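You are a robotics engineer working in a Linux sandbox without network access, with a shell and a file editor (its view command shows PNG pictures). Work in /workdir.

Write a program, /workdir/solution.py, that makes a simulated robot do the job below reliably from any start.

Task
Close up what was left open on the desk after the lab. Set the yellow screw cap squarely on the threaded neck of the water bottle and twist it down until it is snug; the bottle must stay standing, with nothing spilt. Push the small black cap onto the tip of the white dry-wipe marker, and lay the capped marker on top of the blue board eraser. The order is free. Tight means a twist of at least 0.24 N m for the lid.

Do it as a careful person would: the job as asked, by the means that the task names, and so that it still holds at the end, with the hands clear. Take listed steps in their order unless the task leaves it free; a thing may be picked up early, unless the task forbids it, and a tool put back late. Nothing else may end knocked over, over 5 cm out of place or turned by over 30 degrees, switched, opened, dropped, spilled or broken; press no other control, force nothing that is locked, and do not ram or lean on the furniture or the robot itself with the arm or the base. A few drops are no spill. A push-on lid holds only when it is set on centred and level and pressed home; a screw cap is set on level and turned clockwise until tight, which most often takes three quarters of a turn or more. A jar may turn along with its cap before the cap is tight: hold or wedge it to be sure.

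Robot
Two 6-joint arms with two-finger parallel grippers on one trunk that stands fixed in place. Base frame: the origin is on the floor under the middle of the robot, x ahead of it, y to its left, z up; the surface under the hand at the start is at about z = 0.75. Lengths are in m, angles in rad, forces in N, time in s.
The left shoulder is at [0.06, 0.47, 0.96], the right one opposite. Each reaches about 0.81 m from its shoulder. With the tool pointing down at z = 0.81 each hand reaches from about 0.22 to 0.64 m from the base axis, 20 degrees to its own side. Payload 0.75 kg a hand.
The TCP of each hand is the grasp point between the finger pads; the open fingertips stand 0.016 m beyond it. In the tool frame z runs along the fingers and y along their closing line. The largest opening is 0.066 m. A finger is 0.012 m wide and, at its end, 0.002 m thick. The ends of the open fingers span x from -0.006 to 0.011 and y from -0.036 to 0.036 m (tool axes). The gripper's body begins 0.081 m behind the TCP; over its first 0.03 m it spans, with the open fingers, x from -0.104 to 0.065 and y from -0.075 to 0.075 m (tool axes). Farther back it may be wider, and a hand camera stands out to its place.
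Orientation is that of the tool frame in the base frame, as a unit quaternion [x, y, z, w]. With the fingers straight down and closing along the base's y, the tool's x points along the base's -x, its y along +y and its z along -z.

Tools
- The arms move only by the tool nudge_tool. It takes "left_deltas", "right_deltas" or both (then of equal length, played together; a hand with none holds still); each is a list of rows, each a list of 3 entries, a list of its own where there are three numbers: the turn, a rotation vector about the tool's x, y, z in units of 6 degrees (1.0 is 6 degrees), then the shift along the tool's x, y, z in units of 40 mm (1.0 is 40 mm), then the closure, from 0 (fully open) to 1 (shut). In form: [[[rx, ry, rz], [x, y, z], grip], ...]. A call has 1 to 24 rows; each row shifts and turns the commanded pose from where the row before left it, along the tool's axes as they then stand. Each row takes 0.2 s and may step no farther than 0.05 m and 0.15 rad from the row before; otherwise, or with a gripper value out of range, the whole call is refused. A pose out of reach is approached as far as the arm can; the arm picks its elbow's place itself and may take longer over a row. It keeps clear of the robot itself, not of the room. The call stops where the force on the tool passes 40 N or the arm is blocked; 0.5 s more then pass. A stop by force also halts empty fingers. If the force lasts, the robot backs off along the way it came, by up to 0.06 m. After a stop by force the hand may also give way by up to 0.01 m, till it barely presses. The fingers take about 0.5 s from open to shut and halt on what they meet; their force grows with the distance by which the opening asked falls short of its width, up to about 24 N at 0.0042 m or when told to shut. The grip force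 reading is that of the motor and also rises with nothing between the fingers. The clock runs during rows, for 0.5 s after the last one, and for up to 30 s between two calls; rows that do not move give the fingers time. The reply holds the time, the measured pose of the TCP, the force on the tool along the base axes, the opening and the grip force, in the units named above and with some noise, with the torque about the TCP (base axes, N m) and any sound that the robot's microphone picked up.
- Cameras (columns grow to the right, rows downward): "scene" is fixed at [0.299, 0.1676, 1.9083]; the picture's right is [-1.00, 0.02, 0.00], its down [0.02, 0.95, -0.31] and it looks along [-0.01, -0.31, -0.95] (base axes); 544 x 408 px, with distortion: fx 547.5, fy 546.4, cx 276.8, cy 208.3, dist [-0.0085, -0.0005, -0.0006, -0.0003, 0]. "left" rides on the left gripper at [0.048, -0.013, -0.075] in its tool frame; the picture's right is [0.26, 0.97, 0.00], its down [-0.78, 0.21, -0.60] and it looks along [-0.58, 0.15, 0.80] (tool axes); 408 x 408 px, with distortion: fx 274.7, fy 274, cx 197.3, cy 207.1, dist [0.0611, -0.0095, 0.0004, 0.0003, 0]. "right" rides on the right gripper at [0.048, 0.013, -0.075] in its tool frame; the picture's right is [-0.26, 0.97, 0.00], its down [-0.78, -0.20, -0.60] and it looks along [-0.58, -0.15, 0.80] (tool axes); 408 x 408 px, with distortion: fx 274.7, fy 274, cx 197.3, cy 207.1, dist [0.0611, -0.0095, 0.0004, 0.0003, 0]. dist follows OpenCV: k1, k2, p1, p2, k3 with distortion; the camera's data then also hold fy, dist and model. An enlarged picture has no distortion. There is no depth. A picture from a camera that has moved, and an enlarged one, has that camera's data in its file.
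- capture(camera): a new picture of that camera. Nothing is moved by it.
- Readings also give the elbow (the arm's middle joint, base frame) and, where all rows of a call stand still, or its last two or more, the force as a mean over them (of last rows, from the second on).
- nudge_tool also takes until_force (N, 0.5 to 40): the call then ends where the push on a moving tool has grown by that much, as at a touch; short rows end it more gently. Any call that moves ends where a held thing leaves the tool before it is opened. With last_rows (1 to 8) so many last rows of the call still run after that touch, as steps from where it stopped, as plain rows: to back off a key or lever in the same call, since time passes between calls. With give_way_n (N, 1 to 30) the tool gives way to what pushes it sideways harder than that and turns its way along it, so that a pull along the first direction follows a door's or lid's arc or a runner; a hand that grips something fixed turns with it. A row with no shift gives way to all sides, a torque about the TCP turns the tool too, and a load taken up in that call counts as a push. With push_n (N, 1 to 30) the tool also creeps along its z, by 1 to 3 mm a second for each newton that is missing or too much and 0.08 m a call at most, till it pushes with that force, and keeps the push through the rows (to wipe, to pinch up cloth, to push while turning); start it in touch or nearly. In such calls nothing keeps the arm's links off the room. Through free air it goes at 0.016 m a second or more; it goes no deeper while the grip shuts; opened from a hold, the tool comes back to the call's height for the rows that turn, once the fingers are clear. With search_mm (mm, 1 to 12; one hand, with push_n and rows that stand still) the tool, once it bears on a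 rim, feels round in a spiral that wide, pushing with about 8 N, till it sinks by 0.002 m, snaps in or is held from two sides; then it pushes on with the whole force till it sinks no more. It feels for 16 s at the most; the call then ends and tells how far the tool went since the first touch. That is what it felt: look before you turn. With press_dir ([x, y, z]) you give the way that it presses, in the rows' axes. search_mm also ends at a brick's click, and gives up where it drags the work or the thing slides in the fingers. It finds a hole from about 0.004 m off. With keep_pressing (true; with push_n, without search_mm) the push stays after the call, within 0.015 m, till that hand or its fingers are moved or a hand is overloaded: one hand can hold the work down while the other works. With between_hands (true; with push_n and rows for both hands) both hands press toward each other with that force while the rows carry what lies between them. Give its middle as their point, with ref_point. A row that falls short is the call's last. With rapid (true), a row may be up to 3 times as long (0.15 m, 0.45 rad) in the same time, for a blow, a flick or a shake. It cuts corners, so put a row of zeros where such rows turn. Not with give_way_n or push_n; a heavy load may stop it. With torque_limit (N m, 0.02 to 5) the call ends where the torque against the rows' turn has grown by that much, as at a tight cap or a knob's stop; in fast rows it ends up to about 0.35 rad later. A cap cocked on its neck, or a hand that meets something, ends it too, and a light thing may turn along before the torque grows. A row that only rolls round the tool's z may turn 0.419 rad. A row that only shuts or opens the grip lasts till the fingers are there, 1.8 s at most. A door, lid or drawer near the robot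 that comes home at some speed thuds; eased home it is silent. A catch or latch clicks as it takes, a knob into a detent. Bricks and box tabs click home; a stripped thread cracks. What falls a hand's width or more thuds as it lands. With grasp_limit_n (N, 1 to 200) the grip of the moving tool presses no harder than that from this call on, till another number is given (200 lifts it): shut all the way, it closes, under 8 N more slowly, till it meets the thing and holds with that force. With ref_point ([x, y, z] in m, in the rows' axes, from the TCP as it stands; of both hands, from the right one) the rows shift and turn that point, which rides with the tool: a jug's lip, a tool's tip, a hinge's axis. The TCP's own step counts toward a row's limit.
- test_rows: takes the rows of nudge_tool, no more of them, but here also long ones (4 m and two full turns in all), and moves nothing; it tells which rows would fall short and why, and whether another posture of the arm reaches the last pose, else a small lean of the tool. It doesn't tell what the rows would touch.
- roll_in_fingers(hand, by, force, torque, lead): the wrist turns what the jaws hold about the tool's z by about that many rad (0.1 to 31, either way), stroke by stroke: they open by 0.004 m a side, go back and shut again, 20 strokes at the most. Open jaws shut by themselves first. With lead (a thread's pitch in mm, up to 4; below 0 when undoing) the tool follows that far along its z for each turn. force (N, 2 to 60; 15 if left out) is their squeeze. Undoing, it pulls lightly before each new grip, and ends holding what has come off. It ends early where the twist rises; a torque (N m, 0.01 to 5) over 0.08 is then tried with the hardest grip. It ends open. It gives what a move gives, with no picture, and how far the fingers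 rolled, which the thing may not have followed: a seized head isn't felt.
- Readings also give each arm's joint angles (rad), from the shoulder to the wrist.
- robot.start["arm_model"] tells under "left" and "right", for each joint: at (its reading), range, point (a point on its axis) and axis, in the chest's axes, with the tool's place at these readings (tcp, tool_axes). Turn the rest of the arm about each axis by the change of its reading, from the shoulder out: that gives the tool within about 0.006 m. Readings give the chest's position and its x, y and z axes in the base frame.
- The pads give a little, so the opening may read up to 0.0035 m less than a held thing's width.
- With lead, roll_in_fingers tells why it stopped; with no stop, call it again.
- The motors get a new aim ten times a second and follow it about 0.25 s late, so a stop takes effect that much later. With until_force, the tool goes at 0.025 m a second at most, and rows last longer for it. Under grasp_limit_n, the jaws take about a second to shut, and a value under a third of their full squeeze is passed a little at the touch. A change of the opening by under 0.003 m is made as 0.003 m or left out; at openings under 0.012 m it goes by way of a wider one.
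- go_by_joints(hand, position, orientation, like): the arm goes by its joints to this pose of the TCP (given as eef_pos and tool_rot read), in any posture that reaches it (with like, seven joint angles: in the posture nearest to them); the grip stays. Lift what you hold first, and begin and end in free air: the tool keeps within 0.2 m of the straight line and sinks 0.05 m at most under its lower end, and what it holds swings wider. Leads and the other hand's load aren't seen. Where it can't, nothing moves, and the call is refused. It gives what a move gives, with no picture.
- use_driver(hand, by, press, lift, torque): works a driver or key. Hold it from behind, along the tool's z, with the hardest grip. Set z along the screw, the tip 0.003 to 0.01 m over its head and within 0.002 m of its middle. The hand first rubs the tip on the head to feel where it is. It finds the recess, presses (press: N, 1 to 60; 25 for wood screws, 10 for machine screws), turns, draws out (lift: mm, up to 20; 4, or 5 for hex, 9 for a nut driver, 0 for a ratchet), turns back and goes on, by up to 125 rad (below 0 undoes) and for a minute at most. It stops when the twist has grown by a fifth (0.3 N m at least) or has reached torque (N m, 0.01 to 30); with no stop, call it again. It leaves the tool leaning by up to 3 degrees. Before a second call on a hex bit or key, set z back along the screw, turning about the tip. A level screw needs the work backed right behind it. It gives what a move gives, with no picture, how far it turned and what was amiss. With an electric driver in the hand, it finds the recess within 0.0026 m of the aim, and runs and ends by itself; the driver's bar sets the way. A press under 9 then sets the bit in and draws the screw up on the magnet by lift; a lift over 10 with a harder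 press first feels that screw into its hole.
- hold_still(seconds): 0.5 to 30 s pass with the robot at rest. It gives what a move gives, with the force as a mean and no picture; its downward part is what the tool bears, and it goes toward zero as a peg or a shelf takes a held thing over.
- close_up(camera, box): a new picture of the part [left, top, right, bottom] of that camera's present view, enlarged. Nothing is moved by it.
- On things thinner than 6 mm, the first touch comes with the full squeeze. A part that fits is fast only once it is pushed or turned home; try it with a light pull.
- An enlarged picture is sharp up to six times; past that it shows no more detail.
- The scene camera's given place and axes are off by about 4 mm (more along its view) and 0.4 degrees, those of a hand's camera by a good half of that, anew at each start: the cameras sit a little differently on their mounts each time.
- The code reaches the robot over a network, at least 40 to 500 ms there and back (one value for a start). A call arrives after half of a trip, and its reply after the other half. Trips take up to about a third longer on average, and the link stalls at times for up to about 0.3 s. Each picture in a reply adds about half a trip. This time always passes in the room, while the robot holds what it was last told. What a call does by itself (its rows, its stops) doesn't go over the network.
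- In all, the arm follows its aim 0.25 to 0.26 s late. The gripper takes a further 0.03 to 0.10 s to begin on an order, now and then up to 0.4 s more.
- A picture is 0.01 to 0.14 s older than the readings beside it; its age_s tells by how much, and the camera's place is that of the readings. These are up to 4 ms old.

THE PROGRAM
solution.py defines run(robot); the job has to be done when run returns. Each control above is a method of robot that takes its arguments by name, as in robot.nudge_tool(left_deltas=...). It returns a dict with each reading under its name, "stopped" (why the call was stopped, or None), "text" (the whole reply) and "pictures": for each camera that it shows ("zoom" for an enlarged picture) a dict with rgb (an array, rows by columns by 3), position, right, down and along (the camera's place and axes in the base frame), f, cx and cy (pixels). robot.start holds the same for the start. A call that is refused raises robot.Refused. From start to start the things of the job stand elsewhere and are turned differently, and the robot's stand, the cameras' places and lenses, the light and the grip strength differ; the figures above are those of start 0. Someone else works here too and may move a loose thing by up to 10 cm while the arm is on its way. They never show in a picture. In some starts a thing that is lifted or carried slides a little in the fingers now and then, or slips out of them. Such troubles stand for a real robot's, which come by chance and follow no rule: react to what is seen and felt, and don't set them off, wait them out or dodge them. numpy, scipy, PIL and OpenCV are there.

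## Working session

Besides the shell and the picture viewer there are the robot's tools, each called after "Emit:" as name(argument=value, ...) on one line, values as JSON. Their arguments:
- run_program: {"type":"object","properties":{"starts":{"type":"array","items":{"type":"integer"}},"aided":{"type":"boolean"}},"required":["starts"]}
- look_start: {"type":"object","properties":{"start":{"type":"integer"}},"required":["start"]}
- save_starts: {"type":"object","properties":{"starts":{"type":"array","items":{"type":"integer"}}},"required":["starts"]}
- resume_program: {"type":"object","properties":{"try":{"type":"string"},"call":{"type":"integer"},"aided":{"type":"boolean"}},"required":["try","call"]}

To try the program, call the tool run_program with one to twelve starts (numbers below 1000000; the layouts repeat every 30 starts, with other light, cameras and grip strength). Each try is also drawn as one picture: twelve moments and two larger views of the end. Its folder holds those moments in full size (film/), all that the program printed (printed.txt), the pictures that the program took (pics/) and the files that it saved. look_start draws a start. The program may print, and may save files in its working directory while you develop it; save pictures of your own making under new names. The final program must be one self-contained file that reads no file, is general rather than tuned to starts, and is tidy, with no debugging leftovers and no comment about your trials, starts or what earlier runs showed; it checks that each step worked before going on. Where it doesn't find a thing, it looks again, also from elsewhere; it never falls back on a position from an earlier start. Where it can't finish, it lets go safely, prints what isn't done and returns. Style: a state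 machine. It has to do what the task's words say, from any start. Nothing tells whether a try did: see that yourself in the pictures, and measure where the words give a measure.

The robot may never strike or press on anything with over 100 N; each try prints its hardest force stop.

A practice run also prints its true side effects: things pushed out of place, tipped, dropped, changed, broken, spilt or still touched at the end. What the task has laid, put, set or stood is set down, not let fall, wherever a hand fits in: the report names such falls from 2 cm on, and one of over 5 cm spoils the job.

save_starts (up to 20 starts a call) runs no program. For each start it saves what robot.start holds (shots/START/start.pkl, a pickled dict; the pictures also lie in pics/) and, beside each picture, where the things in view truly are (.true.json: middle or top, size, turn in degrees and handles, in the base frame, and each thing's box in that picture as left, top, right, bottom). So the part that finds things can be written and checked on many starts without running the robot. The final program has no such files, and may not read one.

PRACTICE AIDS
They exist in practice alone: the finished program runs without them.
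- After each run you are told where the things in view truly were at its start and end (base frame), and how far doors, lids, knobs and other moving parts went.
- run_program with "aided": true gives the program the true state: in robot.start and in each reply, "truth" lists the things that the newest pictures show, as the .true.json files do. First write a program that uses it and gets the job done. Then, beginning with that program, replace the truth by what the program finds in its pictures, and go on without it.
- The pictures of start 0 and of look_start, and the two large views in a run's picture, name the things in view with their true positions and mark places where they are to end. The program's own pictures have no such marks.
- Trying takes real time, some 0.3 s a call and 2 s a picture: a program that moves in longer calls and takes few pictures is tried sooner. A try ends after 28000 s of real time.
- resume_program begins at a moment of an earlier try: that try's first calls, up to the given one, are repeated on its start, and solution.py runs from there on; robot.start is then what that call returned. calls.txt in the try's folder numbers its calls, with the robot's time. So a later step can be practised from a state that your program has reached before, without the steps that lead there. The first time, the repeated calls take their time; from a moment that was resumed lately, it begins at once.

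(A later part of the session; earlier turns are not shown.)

```bash
cd /workdir; cat src/g_states.py
```

```text
# ------------------------------------------------------------- state machine

LID_HOLD, CAP_HOLD, NECK_HOLD = top_hold(3 * MM), top_hold(12 * MM), top_hold(0.187)
TURNING_HOLD = top_hold(LID_SEAT + 3 * MM)
PRESS_HOLD, PRESS_OPENING = top_hold(CAPPED_MARKER.length), 8 * MM
STEADY_HOLD = hold(98 * DEG, 0.152, 2 * MM)
LEVEL_ANGLES = (90, 75, 105, 65, 115, 57, 123, -90, -75, -105, -65, -115, -57, -123)
SideHolds = namedtuple("SideHolds", "level raising lowering")
MARKER_HOLDS = SideHolds(side_holds(MARKER, LEVEL_ANGLES, (0.062, 0.04)),
                         side_holds(MARKER, (-135, -130, -125), (0.046,)),
                         side_holds(MARKER, (125, 130, 135), (0.058,)))
SIDE_HOLDS = {MARKER: MARKER_HOLDS, CAPPED_MARKER: MARKER_HOLDS} | {
    shape: SideHolds(side_holds(shape, LEVEL_ANGLES, (shape.length / 2,)),
                     side_holds(shape, (-135, -130, -140), (height,)),
                     side_holds(shape, (-45, -50, -40), (shape.length - height,)))
    for shape, height in ((CAP, 0.02), (LID, 0.0095))}
CLIP_OVERHANG = 0.015
BETWEEN_HANDS = np.array([0.38, -0.14])
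WRIST_UNWOUND, WRIST_WOUND = -2.7, 2.8
SNUG, TIGHT = 0.3, 0.48
MOST_SETBACKS, MOST_DEAD_ENDS, MOST_STEPS, PATIENCE = 16, 2, 200, 1500


def first_possible(options):
    for state, planner in options:
        plan = planner()
        if plan:
            return state, plan
    return None


class Job(Hands):
    """Each state does one step and gives the next state; `decide` picks it from what is known."""

    def __init__(self, robot):
        super().__init__(robot)
        self.plan = self.home = None
        self.capped = self.tight = self.inspected = False
        self.turned, self.setbacks, self.dead_ends = 0.0, 0, 0

    def step(self, state):
        """Runs a state. Whatever goes wrong in it leads to letting go safely and looking anew."""
        try:
            return state()
        except Exception as trouble:
            print(f"{state.__name__}: {trouble}")
            self.setbacks, self.watchful = self.setbacks + 1, False
            if state == self.finish:
                return None
            return self.recover if self.setbacks <= MOST_SETBACKS and self.dead_ends <= MOST_DEAD_ENDS else self.finish

    # What is done, and what can be done next

    def marker_is_laid(self):
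        if not self.capped or self.marker.pose is None or self.eraser.pose is None or self.marker.upright:
            return False
        x, y, z = np.abs(self.eraser.pose.local(self.marker.middle))
        return x < 0.035 and y < 0.015 and z > ERASER.length

    def bottle_is_home(self):
        bottle = self.bottle.pose
        return self.home is None or bottle is not None and np.linalg.norm(bottle.p - self.home.p) < 0.04

    def left_to_do(self):
        parts = {"the marker's cap is not pressed home": self.capped,
                 "the marker does not lie on the eraser": self.marker_is_laid(),
                 "the bottle's cap is not tight": self.tight,
                 "the bottle is not back in its place": self.bottle_is_home()}
        return [text for text, done in parts.items() if not done]

    def within_reach(self, spots):
        return [spot for spot in spots if 0.3 < np.linalg.norm(flat(spot - self.right.shoulder)) < 0.53]

    def top_grasps(self, loose):
        """The ways to take an upright cap from above; the marker's not by its clip."""
        if loose is self.lid:
            return self.room.grasps(self.right, loose, [LID_HOLD])
        clip = loose.pose.R[:, 1]
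        return self.room.grasps(self.right, loose, [CAP_HOLD], allowed=lambda tool: abs(tool.R[:, 1] @ clip) < 0.55)

    def closing_over(self, base, held, heights, roll=0.0):
        """The best closing line for holding a cap over its base, the wrist rolled about so far; or None."""
        arm, options = self.right, []
        for tool in tools_for(base.pose.moved(UP * heights[0]), held):
            with self.room.supposing(base, None):
                spare = min(self.room.clearance(arm, raised(tool, h - heights[0]), 0.048) for h in heights)
            if spare >= 0:
                options.append((min(spare, 0.015) - 0.01 * abs(joints_for(arm.shoulder, tool)[5] - roll), tool))
        return max(options, key=lambda option: option[0])[1].R[:, 1] if options else None

    def closing_over_marker(self):
        return self.closing_over(self.marker, CAP_HOLD, (CAP_SEAT, NIB_TOP + 0.03))

    def closing_over_bottle(self):
        return self.closing_over(self.bottle, LID_HOLD, (LID_SEAT, NECK_TOP + 0.03), WRIST_UNWOUND)

    def is_free(self, loose):
        """Whether the hand can take a cap from above, unless it is on already."""
        return loose.pose is None or bool(self.top_grasps(loose))

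    def lid_can_be_freed(self):
        return self.lid.toppled or self.room.without(self.bottle, lambda: self.is_free(self.lid))

    def can_be_capped(self):
        return self.closing_over_marker() is not None and self.is_free(self.cap)

    def plan_standing(self, thing, then):
        grasps = self.room.grasps(self.right, thing, SIDE_HOLDS[thing.shape].raising) if thing.lies else []
        spots = self.within_reach(self.room.spots(thing, 0.05, 0.12, thing.middle)) if grasps else []
        return self.room.transfer(self.right, thing, grasps, [standing(spot) for spot in spots[:60:2]], then=then)

    def laying_grasps(self, thing):
        holds = SIDE_HOLDS[thing.shape]
        return self.room.grasps(self.right, thing, holds.level if thing.lies else holds.lowering)

    def plan_laying(self, thing, then):
        spots = self.within_reach(self.room.spots(thing, 0.07, 0.12, thing.middle))
        goals = [lying(thing.shape, spot, a) for spot in spots[:42:3] for a in np.arange(0, 2 * np.pi, np.pi / 8)]
        return self.room.transfer(self.right, thing, self.laying_grasps(thing), goals, then=then)

    def standing_step(self, thing, then):
        """Stands a thing on its foot, or first lays it where and how that can be done."""
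        def stand():
            return self.plan_standing(thing, then)

        return first_possible([(self.stand_up, stand), (self.lay_down, lambda: self.plan_laying(thing, stand))])

    def places_on_eraser(self):
        """Poses along the eraser's top: in its middle, or aside and rolled so that the hand leans that way.

        The cap's clip stands out over the end, for a marker that lies on its clip may roll off later.
        """
        eraser = self.eraser.pose
        poses = [lying(CAPPED_MARKER, eraser.p + CLIP_OVERHANG * along, azimuth(along), DESK_Z + ERASER.length)
                 for along in (eraser.R[:, 0], -eraser.R[:, 0])]
        return [pose @ Pose([side * aside * MM, 0, 0], rot_z(-side * roll * DEG))
                for aside, roll in ((0, 0), (4, 0), (7, 0), (7, 8), (7, 15), (7, 22), (9, 26))
                for pose in poses for side in ((1, -1) if aside else (1,))]

    def eraser_is_free(self):
        for goal in self.places_on_eraser():
            if any(self.room.ease(self.right, self.marker, held, tool, self.eraser) is not None
                   for held in MARKER_HOLDS.level for tool in tools_for(goal, held)):
                with self.room.supposing(self.marker, goal):
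                    if self.lid_can_be_freed():
                        return True
        return False

    def plan_onto_eraser(self):
        return self.room.transfer(self.right, self.marker, self.laying_grasps(self.marker), self.places_on_eraser(),
                                  self.eraser, self.lid_can_be_freed)

    def plan_bottle(self, spots, then=None):
        bottle = self.bottle
        return self.room.transfer(self.right, bottle, self.room.grasps(self.right, bottle, [NECK_HOLD]),
                                  [standing(spot) for spot in spots], then=then)

    def steadying_grasp(self):
        """A hold of the left hand on the bottle that lets the right hand fetch and turn the screw cap."""
        room, found = self.room, None
        room.other_arm = None
        for grasp in room.grasps(self.left, self.bottle, [STEADY_HOLD])[:3]:
            if min(room.clearance(self.left, backed(grasp.tool, d), FULL_OPENING) for d in (0.07, 0.1)) > 0:
                room.mind(self.left, grasp.tool)
                if self.is_free(self.lid) and self.closing_over_bottle() is not None:
                    found = grasp
                    break
        room.mind(self.left, self.left.pose)
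        return found

    def marker_step(self):
        """The next state of the marker's job with its plan, or None where there is no room for it."""
        if self.cap.toppled:
            return self.righting_step(self.cap)
        if not self.room.without(self.marker, self.eraser_is_free if self.capped else lambda: self.is_free(self.cap)):
            return None
        if self.capped:
            return first_possible([(self.lay_on_eraser, self.plan_onto_eraser),
                                   (self.lay_down, lambda: self.plan_laying(self.marker, self.plan_onto_eraser))])
        if self.marker.upright and self.can_be_capped():
            return self.press_cap if self.cap.pose is None else self.set_cap_on, None
        return self.standing_step(self.marker, self.can_be_capped)

    def bottle_step(self):
        """The next state of the bottle's job with its plan, or None."""
        spots = self.room.spots(self.bottle, 0.05, 0.06, BETWEEN_HANDS)
        return first_possible([(self.steady_bottle, self.steadying_grasp),
                               (self.shift_bottle, lambda: self.plan_bottle(spots[:120], self.steadying_grasp))])

    def homing_step(self):
        spots = [self.home.p + d * heading(a) for d in (0, 0.015, 0.03) for a in np.arange(6 if d else 1)]
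        return first_possible([(self.shift_bottle, lambda: self.plan_bottle(spots))])

    def righting_step(self, loose):
        return self.standing_step(loose, lambda: self.is_free(loose))

    def aside_step(self, thing, then):
        """Sets the bottle or the marker aside, if that makes `then` possible."""
        if thing.pose is None or not self.room.without(thing, then):
            return None
        self.room.patience = PATIENCE
        if thing is self.marker:
            return first_possible([(self.lay_down, lambda: self.plan_laying(thing, then))])
        spots = self.room.spots(thing, 0.05, 0.06, thing.middle)
        return first_possible([(self.shift_bottle, lambda: self.plan_bottle(spots[:200:4], then))])

    def freeing_step(self, loose):
        """Sets aside the bottle, the marker, or both in turn, where they keep the hand from a loose cap."""
        def is_at_hand():
            return self.righting_step(loose) if loose.toppled else self.is_free(loose)

        def is_at_hand_without_marker():
            return self.room.without(self.marker, is_at_hand)

        if is_at_hand():
            return None
        if is_at_hand_without_marker():
            return self.aside_step(self.marker, is_at_hand) or self.aside_step(self.bottle, is_at_hand)
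        return self.aside_step(self.bottle, is_at_hand) or self.aside_step(self.bottle, is_at_hand_without_marker)

    def planners(self):
        """The ways to go on, in the order in which they are tried."""
        missing = set(self.missing())
        for_marker = not self.marker_is_laid() and not {self.marker, self.cap, self.eraser} & missing
        for_bottle = not self.tight and not {self.bottle, self.lid} & missing
        can_screw = for_bottle and not self.lid.toppled
        goes_home = self.tight or self.dead_ends == MOST_DEAD_ENDS
        ways = [(for_bottle and self.lid.toppled, lambda: self.righting_step(self.lid)),
                (for_marker, self.marker_step),
                (can_screw and self.capped, self.bottle_step),
                (for_marker, lambda: self.aside_step(self.bottle, self.marker_step)),
                (can_screw and not self.capped, self.bottle_step),
                (for_marker, lambda: self.freeing_step(self.cap)),
                (for_bottle, lambda: self.freeing_step(self.lid)),
                (goes_home and self.bottle not in missing and not self.bottle_is_home(), self.homing_step)]
        return [planner for applies, planner in ways if applies]

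    # States

    def start(self):
        self.left.move(LEFT_ASIDE, 0.04)
        self.travel(self.right, RIGHT_ASIDE)
        self.map_desk()
        return self.survey

    def survey(self):
        self.watchful = False
        self.look_around()
        self.capped &= self.marker.shape is CAPPED_MARKER
        self.tight &= self.bottle.shape is CLOSED_BOTTLE
        for loose in (self.lid, self.cap):
            if loose.pose is not None:
                self.examine(loose)
        self.inspected = self.watchful = True
        return self.decide

    def decide(self):
        if not self.left_to_do():
            return self.finish if self.inspected else self.survey
        self.room.mind(self.left, self.left.pose)
        for planner in self.planners():
            self.room.patience = PATIENCE
            step = planner()
            if step:
                self.inspected, self.dead_ends, (state, self.plan) = False, 0, step
                return state
        self.dead_ends, missing = self.dead_ends + 1, self.missing()
        raise Setback(f"the {missing[0].name} was not found" if missing else "there is no room to go on")

    def carry_out(self):
        thing, grasp, goal, tool, support = self.plan
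        self.take(thing, grasp)
        self.put(goal, tool.R[:, 1], support)

    def lay_down(self):
        self.carry_out()
        self.examine(self.plan.thing)
        return self.decide

    def stand_up(self):
        self.carry_out()
        self.examine(self.plan.thing)
        return self.decide

    def set_cap_on(self):
        arm, marker = self.right, self.marker
        closing, arm.heard = self.closing_over_marker(), ""
        self.take(self.cap, self.top_grasps(self.cap)[0])
        if self.grip_width > 2 * CAP.radius + 0.3 * MM:
            raise Setback("the fingers hold the marker cap by its clip")
        self.mate(marker, closing, NIB_TOP, NOSE_TOP)
        arm.dip(self.height_over(marker) - CAP_SEAT + MM)
        arm.bear(tool_for(marker.pose, self.held, closing), 0)
        marker.shape = CAPPED_MARKER
        self.let_go()
        return self.press_cap

    def press_cap(self):
        """Presses on the cap's top with the fingertips, harder and harder until it snaps home."""
        arm, marker = self.right, self.marker
        if np.linalg.norm(flat(arm.pose.p - marker.pose.p)) > 0.015:
            self.travel(arm, backed(tool_for(marker.pose, PRESS_HOLD, self.closing_over_marker())))
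        self.sight(marker)
        arm.grip(PRESS_OPENING)
        tool = tool_for(marker.pose, PRESS_HOLD, arm.pose.R[:, 1])
        arm.hover(tool, 4 * MM, 0.7 * MM)
        arm.dip(arm.pose.p[2] - tool.p[2] + MM)
        for push in range(3, 34, 3):
            arm.bear(tool, push)
            self.capped = "snap" in arm.heard
            if self.capped or arm.pose.p[2] < tool.p[2] - 6 * MM:
                break
        for share in (0.5, 0):
            arm.bear(tool, share * push)
        arm.move(raised(tool, 0.03), 0.008)
        arm.grip(FULL_OPENING)
        self.sight(marker)
        if not self.capped:
            raise Setback("the marker cap did not snap home")
        return self.decide

    def lay_on_eraser(self):
        self.carry_out()
        self.sight(self.marker, search=0.014)
        return self.decide

    def shift_bottle(self):
        bottle, grasp, goal, tool, _ = self.plan
        self.home = self.home or bottle.pose
        self.take(bottle, grasp)
        self.carry_low(raised(tool_for(goal, self.held, tool.R[:, 1]), lift_for(BOTTLE)))
        self.put(goal, tool.R[:, 1])
        self.sight(bottle)
        return self.decide

    def steady_bottle(self):
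        arm, grasp = self.left, self.plan
        self.examine(self.bottle)
        self.home = self.home or self.bottle.pose
        for distance, height in ((0.1, 0.08), (0.1, 0), (BACK_OFF, 0)):
            tool = tool_for(self.bottle.pose, grasp.held, grasp.tool.R[:, 1])
            self.travel(arm, raised(backed(tool, distance), height))
            arm.look()
        if not arm.sightings:
            raise Setback("the left hand's camera did not find the desk")
        self.sight(self.bottle)
        self.close_on(arm, self.bottle, grasp)
        self.sight(self.bottle)
        self.room.mind(arm, arm.pose)
        return self.set_lid_on if self.bottle.shape is BOTTLE else self.grip_lid

    def set_lid_on(self):
        closing, grasps = self.closing_over_bottle(), self.top_grasps(self.lid)
        if closing is None or not grasps:
            raise Setback("there is no room to set the screw cap on")
        self.take(self.lid, grasps[0])
        self.mate(self.bottle, closing, NECK_TOP, NECK_TOP)
        self.bottle.shape, self.turned, self.carried = CLOSED_BOTTLE, 0.0, None
        return self.screw_lid

    def grip_lid(self):
        """Takes the screw cap on the bottle anew, with the wrist turned back."""
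        arm, bottle, closing = self.right, self.bottle, self.closing_over_bottle()
        if closing is None:
            raise Setback("there is no room to turn the screw cap")
        grasp = Grasp(TURNING_HOLD, tool_for(bottle.pose, TURNING_HOLD, closing), 0)
        arm.grip(opening_for(LID, LID_HOLD))
        self.travel(arm, backed(grasp.tool))
        self.sight(bottle)
        self.close_on(arm, bottle, grasp)
        self.held, self.grip_width = centred(arm.pose.inverse() @ bottle.pose.moved(UP * LID_SEAT)), arm.opening
        return self.screw_lid

    def turn_lid(self, angle, push=0):
        """Turns the screw cap clockwise about the bottle's axis."""
        arm = self.right
        closing = rot_z(-angle - arm.command[5] + arm.q[5]) @ arm.pose.R[:, 1]
        arm.bear(tool_for(self.bottle.pose.moved(UP * LID_SEAT), self.held, closing), push)
        self.turned += angle
        if not self.still_holds():
            raise Setback("the fingers have lost the screw cap")

    def screw_lid(self):
        """Turns in wide steps while the cap runs down and in small ones as the twist rises."""
        arm, last, twist, snug_since = self.right, 0.0, 0.0, None
        while twist < TIGHT and (snug_since is None or self.turned < snug_since + 60 * DEG):
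            if arm.q[5] > WRIST_WOUND:
                self.release_lid()
                return self.grip_lid
            if self.turned > 720 * DEG:
                return self.lift_lid_off
            self.turn_lid(2.5 * DEG if twist > 0.15 or last > 0.2 else 10 * DEG, 3 if self.turned < 50 * DEG else 0)
            last, twist = arm.twist, (last + arm.twist) / 2
            snug_since = (snug_since or self.turned) if twist > SNUG else None
        if self.turned < 120 * DEG and self.height_over(self.bottle) > LID_SEAT + 2.5 * MM:
            return self.lift_lid_off
        self.tight = True
        arm.relax()
        self.release_bottle()
        self.release_lid()
        self.sight(self.bottle)
        self.park_left()
        return self.decide

    def lift_lid_off(self):
        """Turns a screw cap back that jams or does not take the thread, and lifts it for a new try."""
        arm = self.right
        while self.turned > 0 and arm.q[5] > WRIST_UNWOUND:
            self.turn_lid(-10 * DEG)
        self.bottle.shape, self.carried = BOTTLE, self.lid
        arm.move(raised(arm.pose, 0.025), 0.005)
        raise Setback("the screw cap did not run down its thread")

    def release_lid(self):
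        self.right.relax()
        self.right.grip(opening_for(LID, LID_HOLD))
        self.right.move(backed(self.right.pose), 0.01)

    def release_bottle(self):
        arm = self.left
        if arm.closure > 0:
            arm.relax()
            arm.grip(FULL_OPENING)
            arm.move(raised(arm.pose, 8 * MM), 0.004)
            arm.move(backed(arm.pose, 0.06), 0.01)

    def park_left(self):
        if np.linalg.norm(self.left.pose.p - LEFT_ASIDE.p) > 0.05:
            self.travel(self.left, LEFT_ASIDE)

    def clear_hands(self):
        """Sets down what the right hand still holds, and lets go with both hands."""
        arm = self.right
        if self.carried is self.bottle:
            self.bottle.pose = standing((arm.pose @ self.held).p)
        if self.carried and arm.opening > self.grip_width / 2:
            self.grip_width = arm.opening
            if self.carried is self.bottle:
                self.set_down_here()
            else:
                self.put_back()
        elif arm.closure == 1:
            self.carried, arm.weight = None, 0.0
            arm.relax()
            arm.grip(min(arm.opening + 0.016, FULL_OPENING))
            with suppress(Setback):
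                arm.move(backed(arm.pose, 0.03), 0.01)
        else:
            self.draw_clear(-arm.pose.axis)
        self.release_bottle()
        self.park_left()

    def recover(self):
        self.clear_hands()
        return self.survey if self.desk.wood.any() else self.start

    def finish(self):
        self.watchful = False
        for text in self.left_to_do():
            print("Not done:", text)
        self.clear_hands()
        self.travel(self.right, LOOKOUTS[0][0])
        return None


def run(robot):
    job = Job(robot)
    state = job.start
    for _ in range(MOST_STEPS):
        state = job.step(state)
        if state is None:
            return
    job.step(job.finish)
```

```bash
cd /workdir; cat src/f_job.py
```

```text
# -------------------------------------------------------------------- skills

RIGHT_ASIDE = Pose([0.3, -0.6, 1.2], pointing(-30 * DEG))
LEFT_ASIDE = Pose([0.2, 0.3, 1.15], pointing(0))
LOOKOUTS = [[Pose(p, pointing(yaw * DEG, lean * DEG)) for *p, yaw, lean in poses] for poses in (
    [(0.27, -0.33, 1.12, 20, -15), (0.42, -0.34, 1.09, 120, -15), (0.38, -0.22, 1.08, 45, -8),
     (0.25, -0.18, 1.12, -40, -15)],
    [(0.24, -0.38, 1.17, 60, -10), (0.33, -0.4, 1.15, 0, -10), (0.43, -0.2, 1.06, -30, -10),
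     (0.33, -0.14, 1.08, -90, -15)])]
BOTTLE_WEIGHT = 4.0
MOST_ALARMS = 2
ANY_SLIDE = np.r_[MM, 0.7 * MM, MM, 0.01, 0.06, 0.01, 4 * MM]
SLIDE_ACROSS = np.r_[3 * MM, 3 * MM, [1e-5] * 5]
SLIDE_DOWN = np.r_[0.3 * MM, 0.3 * MM, [1e-5] * 4, 20 * MM]


def centred(held):
    """The hold after the closing fingers have drawn the thing into their middle."""
    axis, spot = unit(held.axis * [1, 0, 1]), held.local(PADS)[2]
    return Pose((held.p + spot * held.axis) * [1, 0, 1] - spot * axis, frame(axis, held.R[:, 1]))


def fit_in_hand(view, shape, tool, held, spread):
    """Fits a thing that may have shifted between the pads, turned about them, and slid downward."""
    def pose_of(x):
        return raised(tool @ Pose(PADS + x[:3], turn(x[3:6])) @ Pose(held.p - PADS, held.R), -x[6])

    return fit_outline([view], shape.parts, pose_of, spread, 6 * MM)


class Hands:
    """Looking at things, taking them and setting them down."""

    def __init__(self, robot):
        self.robot, self.desk, self.scene = robot, DeskMap(), View(robot.start["pictures"]["scene"])
        self.right, self.left = Arm(robot, "right", self.desk), Arm(robot, "left", self.desk)
        self.bottle = Thing("bottle", BOTTLE, is_yellow, 0.06)
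        self.eraser = Thing("eraser", ERASER, is_blue, 0.2)
        self.lid = Thing("screw cap", LID, is_yellow, 0.25)
        self.marker = Thing("marker", MARKER, is_white, 0.3)
        self.cap = Thing("marker cap", CAP, is_black, 0.45)
        self.room = Room([self.bottle, self.eraser, self.lid, self.marker, self.cap])
        self.views, self.watchful = [], False
        self.carried = self.held = self.first_held = self.grip_width = self.taken_from = None

    def scene_box(self, points):
        pixels = self.scene.project(np.array(points))
        return np.maximum(pixels.min(0), 0), np.minimum(pixels.max(0), self.scene.size)

    def scene_view(self, *window):
        return View(self.robot.close_up(camera="scene", box=[int(v) for v in window])["pictures"]["zoom"])

    def map_desk(self):
        """Takes the desk's grain from enlarged pictures of the scene camera."""
        low, high = self.scene_box([[x, y, DESK_Z] for x, y in (
            (0.17, -0.17), (0.51, 0.15), (0.78, -0.12), (0.5, -0.45), (0.17, -0.5))])
        size = np.array(self.scene.size)
        tile = size / 3
        lefts, tops = (np.clip(np.linspace(a, b - t, int(np.ceil((b - a) / (t - 8)))), 0, s - t)
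                       for a, b, t, s in zip(low, high, tile, size))
        for left in lefts:
            for top in tops:
                self.desk.add(self.scene_view(left, top, left + tile[0], top + tile[1]))

    def watch_desk(self, view=None):
        """Checks in a view, by default one of the scene camera, that nobody has moved a thing."""
        if not self.watchful:
            return
        things = self.room.placed()
        if view is None:
            around = [thing.middle + 0.12 * heading(a) for thing in things for a in np.arange(4) * np.pi / 2]
            view = self.scene_view(*np.ravel(self.scene_box(around)))
        if self.carried:
            view.hide(self.right.pose.place(self.load()), 3)
        for thing in things:
            if thing.alarms < MOST_ALARMS and thing.is_gone(without(view, set(things) - {thing})):
                before, thing.alarms = thing.pose, thing.alarms + 1
                thing.find([view])
                thing.pose = thing.pose or before
                raise Setback(f"the {thing.name} has been moved")

    def look_around(self):
        """Finds all things from above, from further places if one is missing."""
        self.views = []
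        for lookouts in LOOKOUTS:
            for lookout in lookouts:
                self.travel(self.right, lookout)
                self.right.grip(FULL_OPENING)
                self.views.append(self.right.look())
            self.find_things()
            if not self.missing():
                break
        views = [without(view, self.room.placed()) for view in self.views]
        self.room.find_platform(views)
        self.room.map_bare_desk(views)

    def find_things(self):
        bottle, marker, views = self.bottle, self.marker, self.views
        bottle.find(views, CLOSED_BOTTLE)
        if bottle.pose is None or coverage(views, is_yellow, bottle.pose.place(turned((6, 216)))) < 0.6:
            bottle.find(views, BOTTLE)
        views = [without(view, [] if bottle.pose is None else [bottle]) for view in views]
        self.eraser.find(views)
        marker.find(views, MARKER, CAPPED_MARKER)
        if marker.pose is not None:
            marker.shape = CAPPED_MARKER if darkness(views, marker.pose, 0.107) > 0.65 else MARKER
        for loose, is_off in ((self.lid, bottle.shape is BOTTLE), (self.cap, marker.shape is MARKER)):
            if is_off:
                loose.find(views)
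            else:
                loose.pose = None

    def missing(self):
        put_on = {self.lid: self.bottle.shape is CLOSED_BOTTLE, self.cap: self.marker.shape is CAPPED_MARKER}
        return [thing for thing in self.room.things if thing.pose is None and not put_on.get(thing)]

    def load(self):
        """Points on what the right hand carries, in its tool frame."""
        return self.held.place(self.carried.shape.points) if self.carried else None

    def way(self, arm, goal, level=False):
        other, load = (self.left, self.load()) if arm is self.right else (self.right, None)
        self.room.mind(other, other.pose)
        legs = self.room.route(arm, arm.pose, goal, arm.opening, load, level=level)
        if legs is None:
            raise Setback(f"no clear way for the {arm.side} arm")
        return legs

    def travel(self, arm, goal):
        for leg in self.way(arm, goal):
            arm.follow([arm.joints(pose) for pose in leg])
        self.watch_desk()

    def carry_low(self, goal):
        """Carries the bottle just clear of the desk, in short steps, watching whether it slides down."""
        arm, height = self.right, DESK_Z + lift_for(BOTTLE)
        stops = [arm.pose] + [pose for leg in self.way(arm, goal, level=True) for pose in leg]
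        steps = [first.toward(second, share) for first, second in zip(stops, stops[1:]) for share in (0.5, 1)]
        for step in stops[:1] + steps:
            for _ in range(4):
                arm.follow([arm.joints(raised(step, height - (step @ self.held).p[2]))])
                if not self.sight_in_hand() or abs(self.held.p[2] - self.first_held.p[2]) > 4 * MM:
                    raise Setback("the bottle slides in the fingers")
                sag = height - (arm.pose @ self.held).p[2]
                arm.weight = np.clip(arm.weight + 0.2 * sag / MM, 0.1, 10)
                if sag < 5 * MM:
                    break
            else:
                raise Setback("the bottle does not come clear of the desk")

    def close_view(self, shape, pose, margin):
        points = pose.place(np.vstack([part.body for part in shape.parts]))
        middle = (points.min(0) + points.max(0)) / 2
        return self.right.look(middle, 2 * (np.linalg.norm(points - middle, axis=1).max() + margin))

    def sight(self, thing, search=8 * MM):
        """Measures where a thing stands, close to where it is thought to be; gives the picture."""
        self.watch_desk(self.right.look())
        view = self.unblocked(self.close_view(thing.shape, thing.pose, search + 4 * MM), thing)
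        fit = fit_resting([view], thing.shape, thing.pose, search)
        lacks_band = (thing is self.marker and not thing.upright and shows_band(view, fit.pose)
                      and band_contrast([view], fit.pose) < 0.25)
        if not fit.holds(0.18, 0.33) or lacks_band:
            raise Setback(f"the {thing.name} is not where it was")
        thing.pose = fit.pose
        return view

    def unblocked(self, view, thing):
        """The right camera's view, with the load and the things marked that stand in front of this one."""
        view = self.room.unblocked(view, thing)
        if self.carried:
            view.hide((view.pose @ self.right.camera.inverse()).place(self.load()), int(1 + view.K[0, 0] / 120))
        return view

    def go_to_see(self, thing, stops):
        """Goes to that tool pose of those given which shows a thing best and nearest; tells whether any shows it."""
        arm, options = self.right, []
        for stop in stops:
            if self.room.clearance(arm, stop, arm.opening, self.load()) > 8 * MM:
                view = self.unblocked(arm.preview(stop), thing)
                share, distance = thing.share_in(view), np.linalg.norm(thing.middle - view.pose.p)
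                if share > 0.35:
                    options.append((min(share, 0.8) - 2 * distance - 0.08 * effort(arm, arm.pose, stop), stop))
        if options:
            self.travel(arm, max(options, key=lambda option: option[0])[1])
        return bool(options)

    def examine(self, thing):
        """Goes to a place above a thing and looks how it stands; of a cap, also where its mouth and clip are."""
        top = flat(thing.middle) + thing.pose.place(thing.shape.points)[:, 2].max() * UP
        is_cap = thing.shape in (CAP, LID)
        stops = [Pose(top + height * UP - back * heading(yaw), pointing(yaw))
                 for height, back in ((0.07, 0.04), (0.15, 0.04), (0.25, 0.04), (0.07, 0.07), (0.12, 0.11))
                 for yaw in np.arange(0, 2 * np.pi, np.pi / 6)]
        if is_cap:
            stops = [stop for stop in stops
                     if abs(end_on(thing.shape, thing.pose, stop.place(self.right.camera.p))) > 0.48]
        self.go_to_see(thing, stops)
        view = self.sight(thing)
        if is_cap:
            thing.pose = fit_resting([view], thing.shape, by_mouth(view, thing.shape, thing.pose), 6 * MM).pose
        if thing is self.cap and thing.upright:
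            thing.pose = by_clip(view, thing.pose)

    def still_holds(self):
        return abs(self.right.opening - self.grip_width) < 4 * MM

    def check_hold(self):
        if not self.still_holds():
            raise Setback(f"the {self.carried.name} has slipped out of the fingers")

    def sight_in_hand(self, spread=None):
        """Measures how the carried thing sits in the fingers; tells whether it could be made out."""
        self.check_hold()
        if spread is None:
            spread = SLIDE_DOWN if self.carried is self.bottle else ANY_SLIDE
        shape, tool = self.carried.shape, self.right.pose
        view = self.close_view(shape, tool @ self.held, 10 * MM)
        for slide in (0, 5 * MM, 10 * MM, 15 * MM):
            guess = tool.inverse() @ (tool @ self.held).moved(-slide * UP)
            fit = fit_in_hand(view, shape, tool, guess, spread)
            if fit.holds(0.25, 0.7 if slide else 0.5):
                self.held = tool.inverse() @ fit.pose
                return True
        return False

    def close_on(self, arm, thing, grasp, limit=200):
        """Brings the open fingers the last way around a thing and shuts them."""
        tool = tool_for(thing.pose, grasp.held, grasp.tool.R[:, 1])
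        arm.move(backed(tool, 4 * MM), 0.01)
        arm.settle(tool, 0.7 * MM)
        arm.grip(0, limit)
        if not -6 * MM < arm.opening - width_in(thing.shape, grasp.held) < 4 * MM:
            raise Setback(f"the fingers did not close on the {thing.name} as expected")

    def seize(self, thing, grasp):
        """Takes hold of a thing with the right hand, looking at it on the way."""
        arm, opening = self.right, opening_for(thing.shape, grasp.held)
        for distance in (0.1, BACK_OFF):
            stop = backed(tool_for(thing.pose, grasp.held, grasp.tool.R[:, 1]), distance)
            if distance == BACK_OFF or self.room.clearance(arm, stop, opening) > 4 * MM:
                arm.grip(opening)
                self.travel(arm, stop)
                self.sight(thing)
        self.close_on(arm, thing, grasp)
        self.carried, self.held, self.grip_width = thing, centred(arm.pose.inverse() @ thing.pose), arm.opening
        self.taken_from, thing.pose = thing.pose, None

    def take(self, thing, grasp):
        arm = self.right
        self.seize(thing, grasp)
        if thing is self.bottle:
            self.sight_in_hand(SLIDE_ACROSS)
            arm.weight = BOTTLE_WEIGHT
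        self.first_held = self.held
        arm.move(raised(arm.pose, lift_for(thing.shape)), 0.01)
        if not self.sight_in_hand() and thing is self.bottle:
            raise Setback("the bottle slides in the fingers")

    def let_go(self):
        """Opens the fingers and draws them back."""
        arm, shape = self.right, self.carried.shape
        self.carried, arm.weight = None, 0.0
        arm.grip(opening_for(shape, self.held))
        arm.move(backed(arm.pose), 0.01)

    def put(self, goal, closing, support=None):
        """Carries the thing to a goal pose, on the desk or on a support, and sets it down there."""
        arm, thing, lift = self.right, self.carried, lift_for(self.carried.shape)
        if support is not None:
            on_support, over = support.pose.inverse() @ goal, tool_for(goal, self.held, closing)
            aside = np.linspace(-0.1, 0.1, 5)
            if self.go_to_see(support, [over.moved([x, y, z]) for x in aside for y in aside for z in (lift, 0.1)]):
                self.sight(support)
            goal = support.pose @ on_support
        self.travel(arm, raised(tool_for(goal, self.held, closing), lift))
        self.watch_desk(arm.look())
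        self.sight_in_hand()
        tool = tool_for(goal, self.held, closing)
        if self.room.clearance(arm, tool, arm.opening, None, support, arm.joints(tool)) < -4 * MM:
            raise Setback(f"the {thing.name} has slid too far in the fingers")
        arm.hover(tool, 4 * MM, 0.8 * MM, self.held.p if goal.axis[2] > 0.9 else PADS)
        for _ in range(3):
            if arm.pose.p[2] > tool.p[2] - MM:
                arm.dip(arm.pose.p[2] - tool.p[2] + 2 * MM)
        self.check_hold()
        thing.pose = Pose(goal.p + flat((arm.pose @ self.held).p - goal.p), goal.R)
        self.let_go()

    def put_back(self):
        """Sets the carried thing down where it was taken, or at the nearest place where the hand can."""
        arm, thing, origin = self.right, self.carried, self.taken_from
        self.draw_clear(UP)
        goals, spots = [origin], self.room.spots(thing, thing.shape.length / 2 + 0.02, 0, arm.pose.p)[:40:2]
        for spot in spots:
            goals += ([lying(thing.shape, spot, a) for a in np.arange(0, 2 * np.pi, np.pi / 4)]
                      if thing is self.marker else [Pose(origin.p + flat(spot - origin.p), origin.R)])
        for goal in goals:
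            tools = [tool for tool in tools_for(goal, self.held)
                     if self.room.ease(arm, thing, self.held, tool) is not None]
            if tools:
                return self.put(goal, min(tools, key=lambda tool: effort(arm, arm.pose, tool)).R[:, 1])
        lowest = arm.pose.place(np.vstack([self.load(), hand_shape(round(arm.opening / MM))[0]]))[:, 2].min()
        middle = (arm.pose @ self.held).place(UP * thing.shape.length / 2)
        self.travel(arm, arm.pose.moved(flat([*spots, origin.p][0] - middle) + UP * (DESK_Z + 0.012 - lowest)))
        return self.set_down_here()

    def set_down_here(self):
        """Lowers the carried thing as it hangs, in short steps that end on the desk, and lets go."""
        arm = self.right
        for _ in range(4):
            arm.dip(5 * MM)
        arm.weight = 0.0
        arm.relax()
        self.let_go()

    def draw_clear(self, direction):
        """Draws the right hand a little that way if it or its load is close to anything."""
        arm = self.right
        if self.room.clearance(arm, arm.pose, arm.opening, self.load(), q=arm.q) < 0:
            with suppress(Setback):
                arm.move(arm.pose.moved(0.03 * direction), 0.008)

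    def height_over(self, base):
        return (self.right.pose @ self.held).p[2] - base.pose.p[2]

    def mate(self, base, closing, top, rim):
        """Lowers the carried cap over its base, again and again until it sinks past the rim."""
        arm = self.right

        def tool_at(height, aside=0.0):
            return tool_for(base.pose.moved(UP * height + aside), self.held, closing)

        def sinks_past(height, within, aside=0.0):
            arm.hover(tool_at(height - MM, aside), 5 * MM, within, self.held.p)
            for least in (1.0, 2.5):
                arm.dip(self.height_over(base) - height + 5.5 * MM)
                self.check_hold()
                if not height - 2.5 * MM < self.height_over(base) < height - least * MM:
                    break
            return self.height_over(base) < height - 2.5 * MM

        self.travel(arm, tool_at(top + 0.03))
        self.sight(base)
        for attempt in range(4):
            arm.move(tool_at(top + 0.012), 0.006)
            if not self.sight_in_hand():
                raise Setback(f"the {self.carried.name} sits badly in the fingers")
            self.sight(base, search=4 * MM)
            if top > rim and not sinks_past(top, 0.8 * MM):
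                continue
            for index in range(5):
                aside = heading(2.4 * index + attempt) * (index > 1) * (0.7 + 0.3 * attempt) * MM
                if sinks_past(rim, 0.45 * MM, aside):
                    return
        raise Setback(f"the {self.carried.name} did not go onto the {base.name}")
```

```bash
cd /workdir; cat src/c_arm.py
```

```text
# ---------------------------------------------------------------------- arms

FULL_OPENING = 0.066
POSE_WEIGHT = np.diag([1, 1, 1, 0.07, 0.07, 0.07])
FINGERTIP = 0.016
CAMERA_SEAT = {
    "left": Pose([0.048, -0.013, -0.075], [[0.2566, -0.7762, -0.5759], [0.9665, 0.2061, 0.1529],
                                           [0.0, -0.5958, 0.8031]]),
    "right": Pose([0.048, 0.013, -0.075], [[-0.2566, -0.7762, -0.5759], [0.9665, -0.2061, -0.1529],
                                           [0.0, -0.5958, 0.8031]]),
}
FINGER = np.array([(-72, -20, 22, 5, 26), (-46, -28, 33, 5, 26), (-10, -9, 17, 2, 13), (16, -1.3, 8.8, 0, 2)]) * MM
HAND_BOXES = np.array([(-22, 20, -75, 75, -96, -72), (20, 64, -25, 25, -90, -66), (-35, 20, -25, 25, -130, -95),
                       (-104, -40, -25, 25, -135, -98), (-24, 24, -30, 30, -200, -130)]) * MM


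def finger_shape(side, opening):
    """Points on one finger in the tool frame, from its sections (z, x from, x to, y from, y to)."""
    points = []
    for z in np.r_[-72, -59, -46, -34, -22, -10, -1, 8, 16] * MM:
        x0, x1, y0, y1 = (np.interp(z, FINGER[:, 0], FINGER[:, k]) for k in range(1, 5))
        points += [[x, side * (opening / 2 + y), z] for x in np.linspace(x0, x1, 4) for y in (y0, y1)]
    return np.array(points)


@lru_cache(maxsize=None)
def hand_shape(opening_mm):
    """Points on the hand; the room that each needs beside things, and above what it works on."""
    points = [finger_shape(side, opening_mm * MM) for side in (-1, 1)]
    for limits in HAND_BOXES.reshape(-1, 3, 2):
        steps = [np.linspace(low, high, int((high - low) / 0.016) + 2) for low, high in limits]
        grid = np.stack(np.meshgrid(*steps), -1).reshape(-1, 3)
        points.append(grid[np.any(np.isclose(grid, limits[:, 0]) | np.isclose(grid, limits[:, 1]), 1)])
    points = np.vstack(points)
    height = FINGERTIP - points[:, 2]
    return points, np.interp(height, [0, 0.08], [3 * MM, 8 * MM]), np.interp(height, [0, 0.08], [MM, 8 * MM])


class ArmModel:
    """Learns from located pictures where the tool truly is for given joint readings.

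    The unknowns are the frame's shift and turn, the joints' zero errors, their sag under the
    arm's weight, and a small error of the tool frame.
    """

    SPREAD = np.r_[[0.008] * 3, [0.008] * 3, [0.015] * 3, [0.04] * 3, 0.002, 0.002, 0.02, 0.02,
                   [0.001] * 3, [0.005] * 3]
    NOISE = np.diag(np.r_[[0.35 * MM] * 3, [0.1 * DEG] * 3] ** 2)

    def __init__(self, shoulder):
        self.shoulder = shoulder
        self.x, self.covariance = np.zeros(len(self.SPREAD)), np.diag(self.SPREAD ** 2)
        self.last_q, self.last_rest = np.zeros(6), np.zeros(6)

    def smooth(self, q, x):
        tool, points, axes = chain(self.shoulder, q)
        masses = np.array([(points[1] + points[2]) / 2, (points[2] + points[3]) / 2,
                           points[3] + 0.08 * tool.axis])
        true_q = q + x[6:12]
        for joint, first, give in zip((1, 2, 3, 4), (0, 1, 2, 2), x[12:16]):
            lever = (masses[first:] - points[joint]).sum(0)
            true_q[joint] += give * 8.0 * (lever[0] * axes[joint, 1] - lever[1] * axes[joint, 0])
        pose = chain(self.shoulder, true_q)[0] @ Pose(x[16:19], turn(x[19:22]))
        middle, frame_turn = np.array([0.4, -0.2, DESK_Z]), turn(x[3:6])
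        return Pose(middle + x[:3] + frame_turn @ (pose.p - middle), frame_turn @ pose.R)

    def tool(self, q):
        rest = self.last_rest * np.exp(-np.sum((q - self.last_q) ** 2) / 0.6 ** 2)
        return self.smooth(q, self.x).moved(rest[:3], rest[3:])

    def joints(self, tool):
        """The joint readings at which the tool truly stands at this pose, or None."""
        q = joints_for(self.shoulder, tool)
        if q is None:
            return None
        for _ in range(6):
            gap = self.tool(q).gap_to(tool)
            if np.abs(gap).max() < 1e-4:
                break
            q = q + damped_step(jacobian(self.shoulder, q), gap, 0.004)
        return q

    def learn(self, q, tool, covariance):
        """Takes in a measured tool pose, unless it contradicts all that is known."""
        expected = self.smooth(q, self.x)
        slopes = np.array([expected.gap_to(self.smooth(q, self.x + 1e-4 * e)) / 1e-4
                           for e in np.eye(len(self.x))]).T
        spread = slopes @ self.covariance @ slopes.T + self.NOISE + covariance
        surprise = expected.gap_to(tool)
        if surprise @ np.linalg.solve(spread + 60 * self.NOISE, surprise) > 40:
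            return False
        gain = self.covariance @ slopes.T @ np.linalg.inv(spread)
        self.x = self.x + gain @ surprise
        self.covariance = self.covariance - gain @ slopes @ self.covariance
        rest = self.smooth(q, self.x).gap_to(tool)
        self.last_q, self.last_rest = q, 4 * self.NOISE @ np.linalg.solve(4 * self.NOISE + covariance, rest)
        return True


def damped_step(slopes, gap, damping):
    weight = np.r_[1, 1, 1, 0.2, 0.2, 0.2]
    a = slopes * weight[:, None]
    return np.linalg.solve(a.T @ a + damping ** 2 * np.eye(6), a.T @ (gap * weight))


class Arm:
    """One arm, moved in true coordinates, with its joints' friction made up for."""

    LEAD = np.array([[-2, -33, -6, -1, -6, -4], [2, 3, 2, 4, 2, 3]]) * 1e-3
    STIFFNESS = np.array([100.0, 280.0, 240.0, 15.0, 37.0, 10.0])

    def __init__(self, robot, side, desk):
        self.robot, self.side, self.desk = robot, side, desk
        start, model = robot.start, robot.start["arm_model"][side]
        self.shoulder = np.array(start["chest position"]).round(2) + model["point"][1]
        self.signs = np.ones(6) if model["axis"][0][2] > 0 else np.array([-1, 1, 1, -1, 1, -1.0])
        self.model = ArmModel(self.shoulder)
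        self.camera, self.first_view = CAMERA_SEAT[side], View(start["pictures"][side])
        self.lead = self.LEAD.copy()
        self.closure, self.seated = 0.0, False
        self.sightings, self.doubted = [], []
        self.weight, self.heard = 0.0, ""
        self.read(start)
        self.command = self.q.copy()
        self.sent = chain(self.shoulder, self.q)[0]
        self.load = np.zeros(6)

    def read(self, reply):
        self.heard += str(reply.get("heard", ""))
        degrees = np.round(np.array(reply[self.side + "_joint angles"])[[0, 1, 3, 4, 5, 6]] / DEG, 1)
        rough = degrees * DEG * self.signs
        self.measured = Pose(reply[self.side + "_eef_pos"],
                             Rotation.from_quat(reply[self.side + "_tool_rot"]).as_matrix())
        trust = np.r_[[6.0] * 3, [0.55] * 3]
        slopes = jacobian(self.shoulder, rough) * trust[:, None]
        gap = chain(self.shoulder, rough)[0].gap_to(self.measured) * trust
        self.q = rough + np.linalg.solve(slopes.T @ slopes + np.eye(6), slopes.T @ gap)
        self.opening = reply[self.side + "_width"]
        self.twist = -np.dot(reply[self.side + "_wrist_torque"], self.measured.axis)

    @property
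    def pose(self):
        return self.model.tool(self.q)

    def rows_to(self, commands):
        rows = []
        for q in commands:
            goal = chain(self.shoulder, q)[0]
            gap = self.sent.gap_to(goal)
            count = int(max(np.linalg.norm(gap[:3]) / 0.048, np.linalg.norm(gap[3:]) / 0.145)) + 1
            for left in range(count, 0, -1):
                following = self.sent.toward(goal, 1 / left)
                step = self.sent.inverse() @ following
                rows.append([(turn_of(step.R) / (6 * DEG)).tolist(), (step.p / 0.04).tolist(), self.closure])
                self.sent = following
            self.command = q
        return rows

    def still(self, count):
        return [[[0, 0, 0], [0, 0, 0], self.closure]] * count

    def play(self, rows, **options):
        for first in range(0, len(rows), 24):
            reply = self.robot.nudge_tool(**{self.side + "_deltas": rows[first:first + 24]}, **options)
            self.read(reply)
            if reply["stopped"] or "out of reach" in reply["text"]:
                self.start_afresh(reply)
                raise Setback(f"the {self.side} arm was stopped: {reply['stopped'] or 'out of reach'}")

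    def start_afresh(self, reply):
        """Makes the place where the arm stands its commanded one, as the robot does by itself after a stop."""
        if not reply["stopped"]:
            place, turned_by, angles = (reply[self.side + key] for key in ("_eef_pos", "_tool_rot", "_joint angles"))
            with suppress(self.robot.Refused):
                self.read(self.robot.go_by_joints(hand=self.side, position=place, orientation=turned_by, like=angles))
        self.command, self.sent, self.load = self.q.copy(), self.measured, np.zeros(6)

    def strain(self, q, push):
        """How far the joints give when the tool bears down with so many newtons."""
        return -jacobian(self.shoulder, q)[2] * (push - self.weight) / self.STIFFNESS

    def follow(self, path):
        """Moves through joint angles in free air, and learns the shoulder's friction on the way."""
        offset = np.clip(self.command - self.q - self.load, *self.lead)
        previous, commands = self.q, []
        for q in path:
            moves = np.abs(q - previous) > 1.5e-3
            offset = np.where(moves, np.where(q > previous, self.lead[1], self.lead[0]), offset)
            previous, self.load = np.where(moves, q, previous), self.strain(q, 0)
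            commands.append(q + offset + self.load)
        last_step = path[-1][1] - (path[-2] if len(path) > 1 else self.q)[1]
        self.play(self.rows_to(commands) + self.still(1))
        if abs(last_step) > 4e-3 and not self.weight:
            way = int(last_step > 0)
            seen = np.clip(self.command[1] - self.q[1] - self.LEAD[way, 1], -0.015, 0.015) + self.LEAD[way, 1]
            self.lead[way, 1] += 0.4 * (seen - self.lead[way, 1])

    def joints(self, tool):
        q = self.model.joints(tool)
        if q is None or np.any(q < JOINT_LOW + 0.02) or np.any(q > JOINT_HIGH - 0.02):
            raise Setback(f"the {self.side} arm cannot reach a pose")
        return q

    def move(self, goal, step=0.02):
        """Moves straight to a tool pose."""
        start = self.pose
        count = int(np.linalg.norm(start.gap_to(goal) * [1, 1, 1, 0.25, 0.25, 0.25]) / step) + 1
        self.follow([self.joints(start.toward(goal, (index + 1) / count)) for index in range(count)])

    def dip(self, depth):
        """Lowers the tool by the shoulder alone, which disturbs its place least."""
        command = self.command.copy()
        command[1] = self.q[1] - depth / jacobian(self.shoulder, self.q)[2, 1] + self.lead[1, 1] + self.load[1]
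        self.play(self.rows_to([(self.command + command) / 2, command]) + self.still(1))

    def bear(self, goal, push):
        """Bears down with about so many newtons, at any height, and steers toward the rest of the goal."""
        q = self.joints(goal.moved(UP * (self.pose.p[2] - goal.p[2])))
        load = self.strain(q, push)
        command = self.command + 0.6 * (q - self.q) + load - self.load
        command[1], command[5], self.load = self.q[1] + self.lead[1, 1] + load[1], q[5], load
        self.play(self.rows_to([(self.command + command) / 2, command]) + self.still(2))

    def relax(self):
        """Takes the strain out of the joints, so that the hand stays where it is when it lets go."""
        self.load = self.strain(self.q, 0)
        self.play(self.rows_to([self.q + self.lead.mean(0) + self.load]) + self.still(1))

    def settle(self, goal, within, weight=POSE_WEIGHT, tries=12):
        """Trims the pose until its weighted gap to the goal is within so much."""
        for attempt in range(tries):
            gap = weight @ self.pose.gap_to(goal)
            if np.linalg.norm(gap) < within * (1 + attempt / tries):
                return True
            slopes = weight @ jacobian(self.shoulder, self.q)
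            offset = self.command[1] - self.q[1] - self.load[1]
            for reluctance in (0.02, 0.25):
                damping = np.diag([0.02, reluctance, 0.02, 0.01, 0.01, 0.01]) ** 2
                step = np.linalg.solve(slopes.T @ slopes + damping, slopes.T @ gap)
                slack = self.lead[int(step[1] > 0), 1] - offset
                if abs(slack) < 0.015:
                    break
            else:
                step[1] = step[1] + slack / 0.7 if abs(step[1]) > 1.5e-3 else 0
            self.play(self.rows_to([self.command + 0.7 * step]) + self.still(1))
        return False

    def hover(self, goal, height, within, point=(0, 0, 0), tries=12):
        """Comes to rest about so far above the goal, where a dip takes this point of the tool to its place."""
        arc = jacobian(self.shoulder, self.joints(goal))[:, 1]
        arc = arc / arc[2]
        weight = POSE_WEIGHT @ lever(goal.R @ point) @ (np.eye(6) - np.outer(arc, np.eye(6)[2]))
        above = goal.moved(height * arc[:3], height * arc[3:])
        for attempt in range(tries):
            gap = self.pose.gap_to(above)
            if np.linalg.norm(weight @ gap) > 6 * MM or not -4 * MM < gap[2] < height - 1.5 * MM:
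                self.move(above, 0.005)
                continue
            if np.linalg.norm(weight @ gap) < within * (1 + attempt / tries):
                return True
            slopes = np.vstack([weight, 0.07 * np.eye(6)[2]]) @ jacobian(self.shoulder, self.q) * [1, 0, 1, 1, 1, 1]
            wanted = np.r_[weight @ gap, 0.07 * gap[2]]
            step = np.linalg.solve(slopes.T @ slopes + 0.01 ** 2 * np.eye(6), slopes.T @ wanted)
            command = self.command + 0.7 * step
            command[1] = self.q[1] + self.lead[:, 1].mean() + self.load[1]
            self.play(self.rows_to([command]) + self.still(1))
        self.relax()
        return False

    def grip(self, opening, limit=200):
        closure = float(np.clip(1 - opening / FULL_OPENING, 0, 1))
        if closure != self.closure:
            self.closure = closure
            self.play(self.still(3), grasp_limit_n=limit)

    def picture(self, around=None, width=None):
        """A picture of this hand's camera, placed by the model; enlarged around a point if given."""
        whole = self.preview(self.pose)
        size = np.array(whole.size)
        window = np.r_[0, 0, size]
        if around is not None:
            half = np.clip(width / 2 / whole.pixel_size(around), size[0] / 12, size[0] / 2)
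            middle = np.clip(whole.project(around), half, size - half)
            window = np.r_[middle - half, middle + half]
        view = View(self.robot.close_up(camera=self.side, box=[int(v) for v in window])["pictures"]["zoom"])
        view.pose = whole.pose
        return view

    def preview(self, tool):
        """The camera's field of view at a tool pose, with the fingers in it."""
        view = copy.copy(self.first_view)
        view.pose = tool @ self.camera
        self.hide_fingers(view)
        return view

    def hide_fingers(self, view):
        tool = view.pose @ self.camera.inverse()
        for side in (-1, 1):
            view.hide(tool.place(finger_shape(side, self.opening)), int(1 + view.K[0, 0] / 200))

    def look(self, around=None, width=None):
        """Takes a picture. A whole picture also finds the hand's true pose on the desk map."""
        view = self.picture(around, width)
        if around is None and not self.seated and self.opening > FULL_OPENING - MM:
            self.seat_camera(view)
        self.hide_fingers(view)
        if around is None:
            covariance = self.desk.locate(view)
            if covariance is None or not self.take_in(self.q, view.pose, covariance):
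                view.pose = self.pose @ self.camera
            if len(self.doubted) > max(1, min(len(self.sightings), 3)):
                self.relearn(self.doubted)
        return view

    def take_in(self, q, camera, covariance):
        """Lets the model learn from a located picture; tells whether it fits what the model knew."""
        tool = camera @ self.camera.inverse()
        carry = lever(tool.p - camera.p)
        fits = self.model.learn(q, tool, carry @ covariance @ carry.T)
        if fits:
            self.sightings.append((q, camera, covariance))
        self.doubted = [] if fits else self.doubted + [(q, camera, covariance)]
        return fits

    def relearn(self, sightings):
        self.model, self.sightings, self.doubted = ArmModel(self.shoulder), [], []
        for sighting in sightings:
            self.take_in(*sighting)

    def seat_camera(self, view):
        """Finds how the camera truly sits on the hand, from the open fingertips in its picture."""
        view.pose = self.camera
        far = np.sign(-self.camera.p[1])
        parts = []
        for side, (inner, outer) in ((far, (-4.6, 13.9)), (-far, (-2.5, 14.9))):
            corners = [(-1.2, 16), (8.8, 16), (outer, 0), (inner, 0)]
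            body = np.array([[x * MM, side * self.opening / 2, z * MM] for x, z in corners])
            parts.append(Outline(body, black_edge, 0.12, lambda points, eye: points[:, 2] > 2 * MM))
        fit = fit_outline([view], parts, lambda x: Pose(x[:3], turn(x[3:])),
                          np.r_[[4 * MM] * 3, [0.1 * DEG] * 3], 7 * MM)
        if fit.holds(0.9, 0.85):
            self.camera, self.seated = fit.pose.inverse() @ self.camera, True
            self.relearn(self.sightings)
        view.pose = self.pose @ self.camera

    def bulk(self, q, tool, opening):
        """Points on the hand and forearm, with the room that each needs beside things and above the desk."""
        points, beside, above = hand_shape(round(opening / MM))
        elbow = self.shoulder + rot_z(q[0]) @ rot_y(q[1]) @ UPPER_ARM
        forearm = np.linspace(tool.p - HAND * tool.axis, elbow, 10)
        return np.vstack([tool.place(points), forearm]), np.r_[beside, [0.05] * 10], np.r_[above, [0.05] * 10]
```

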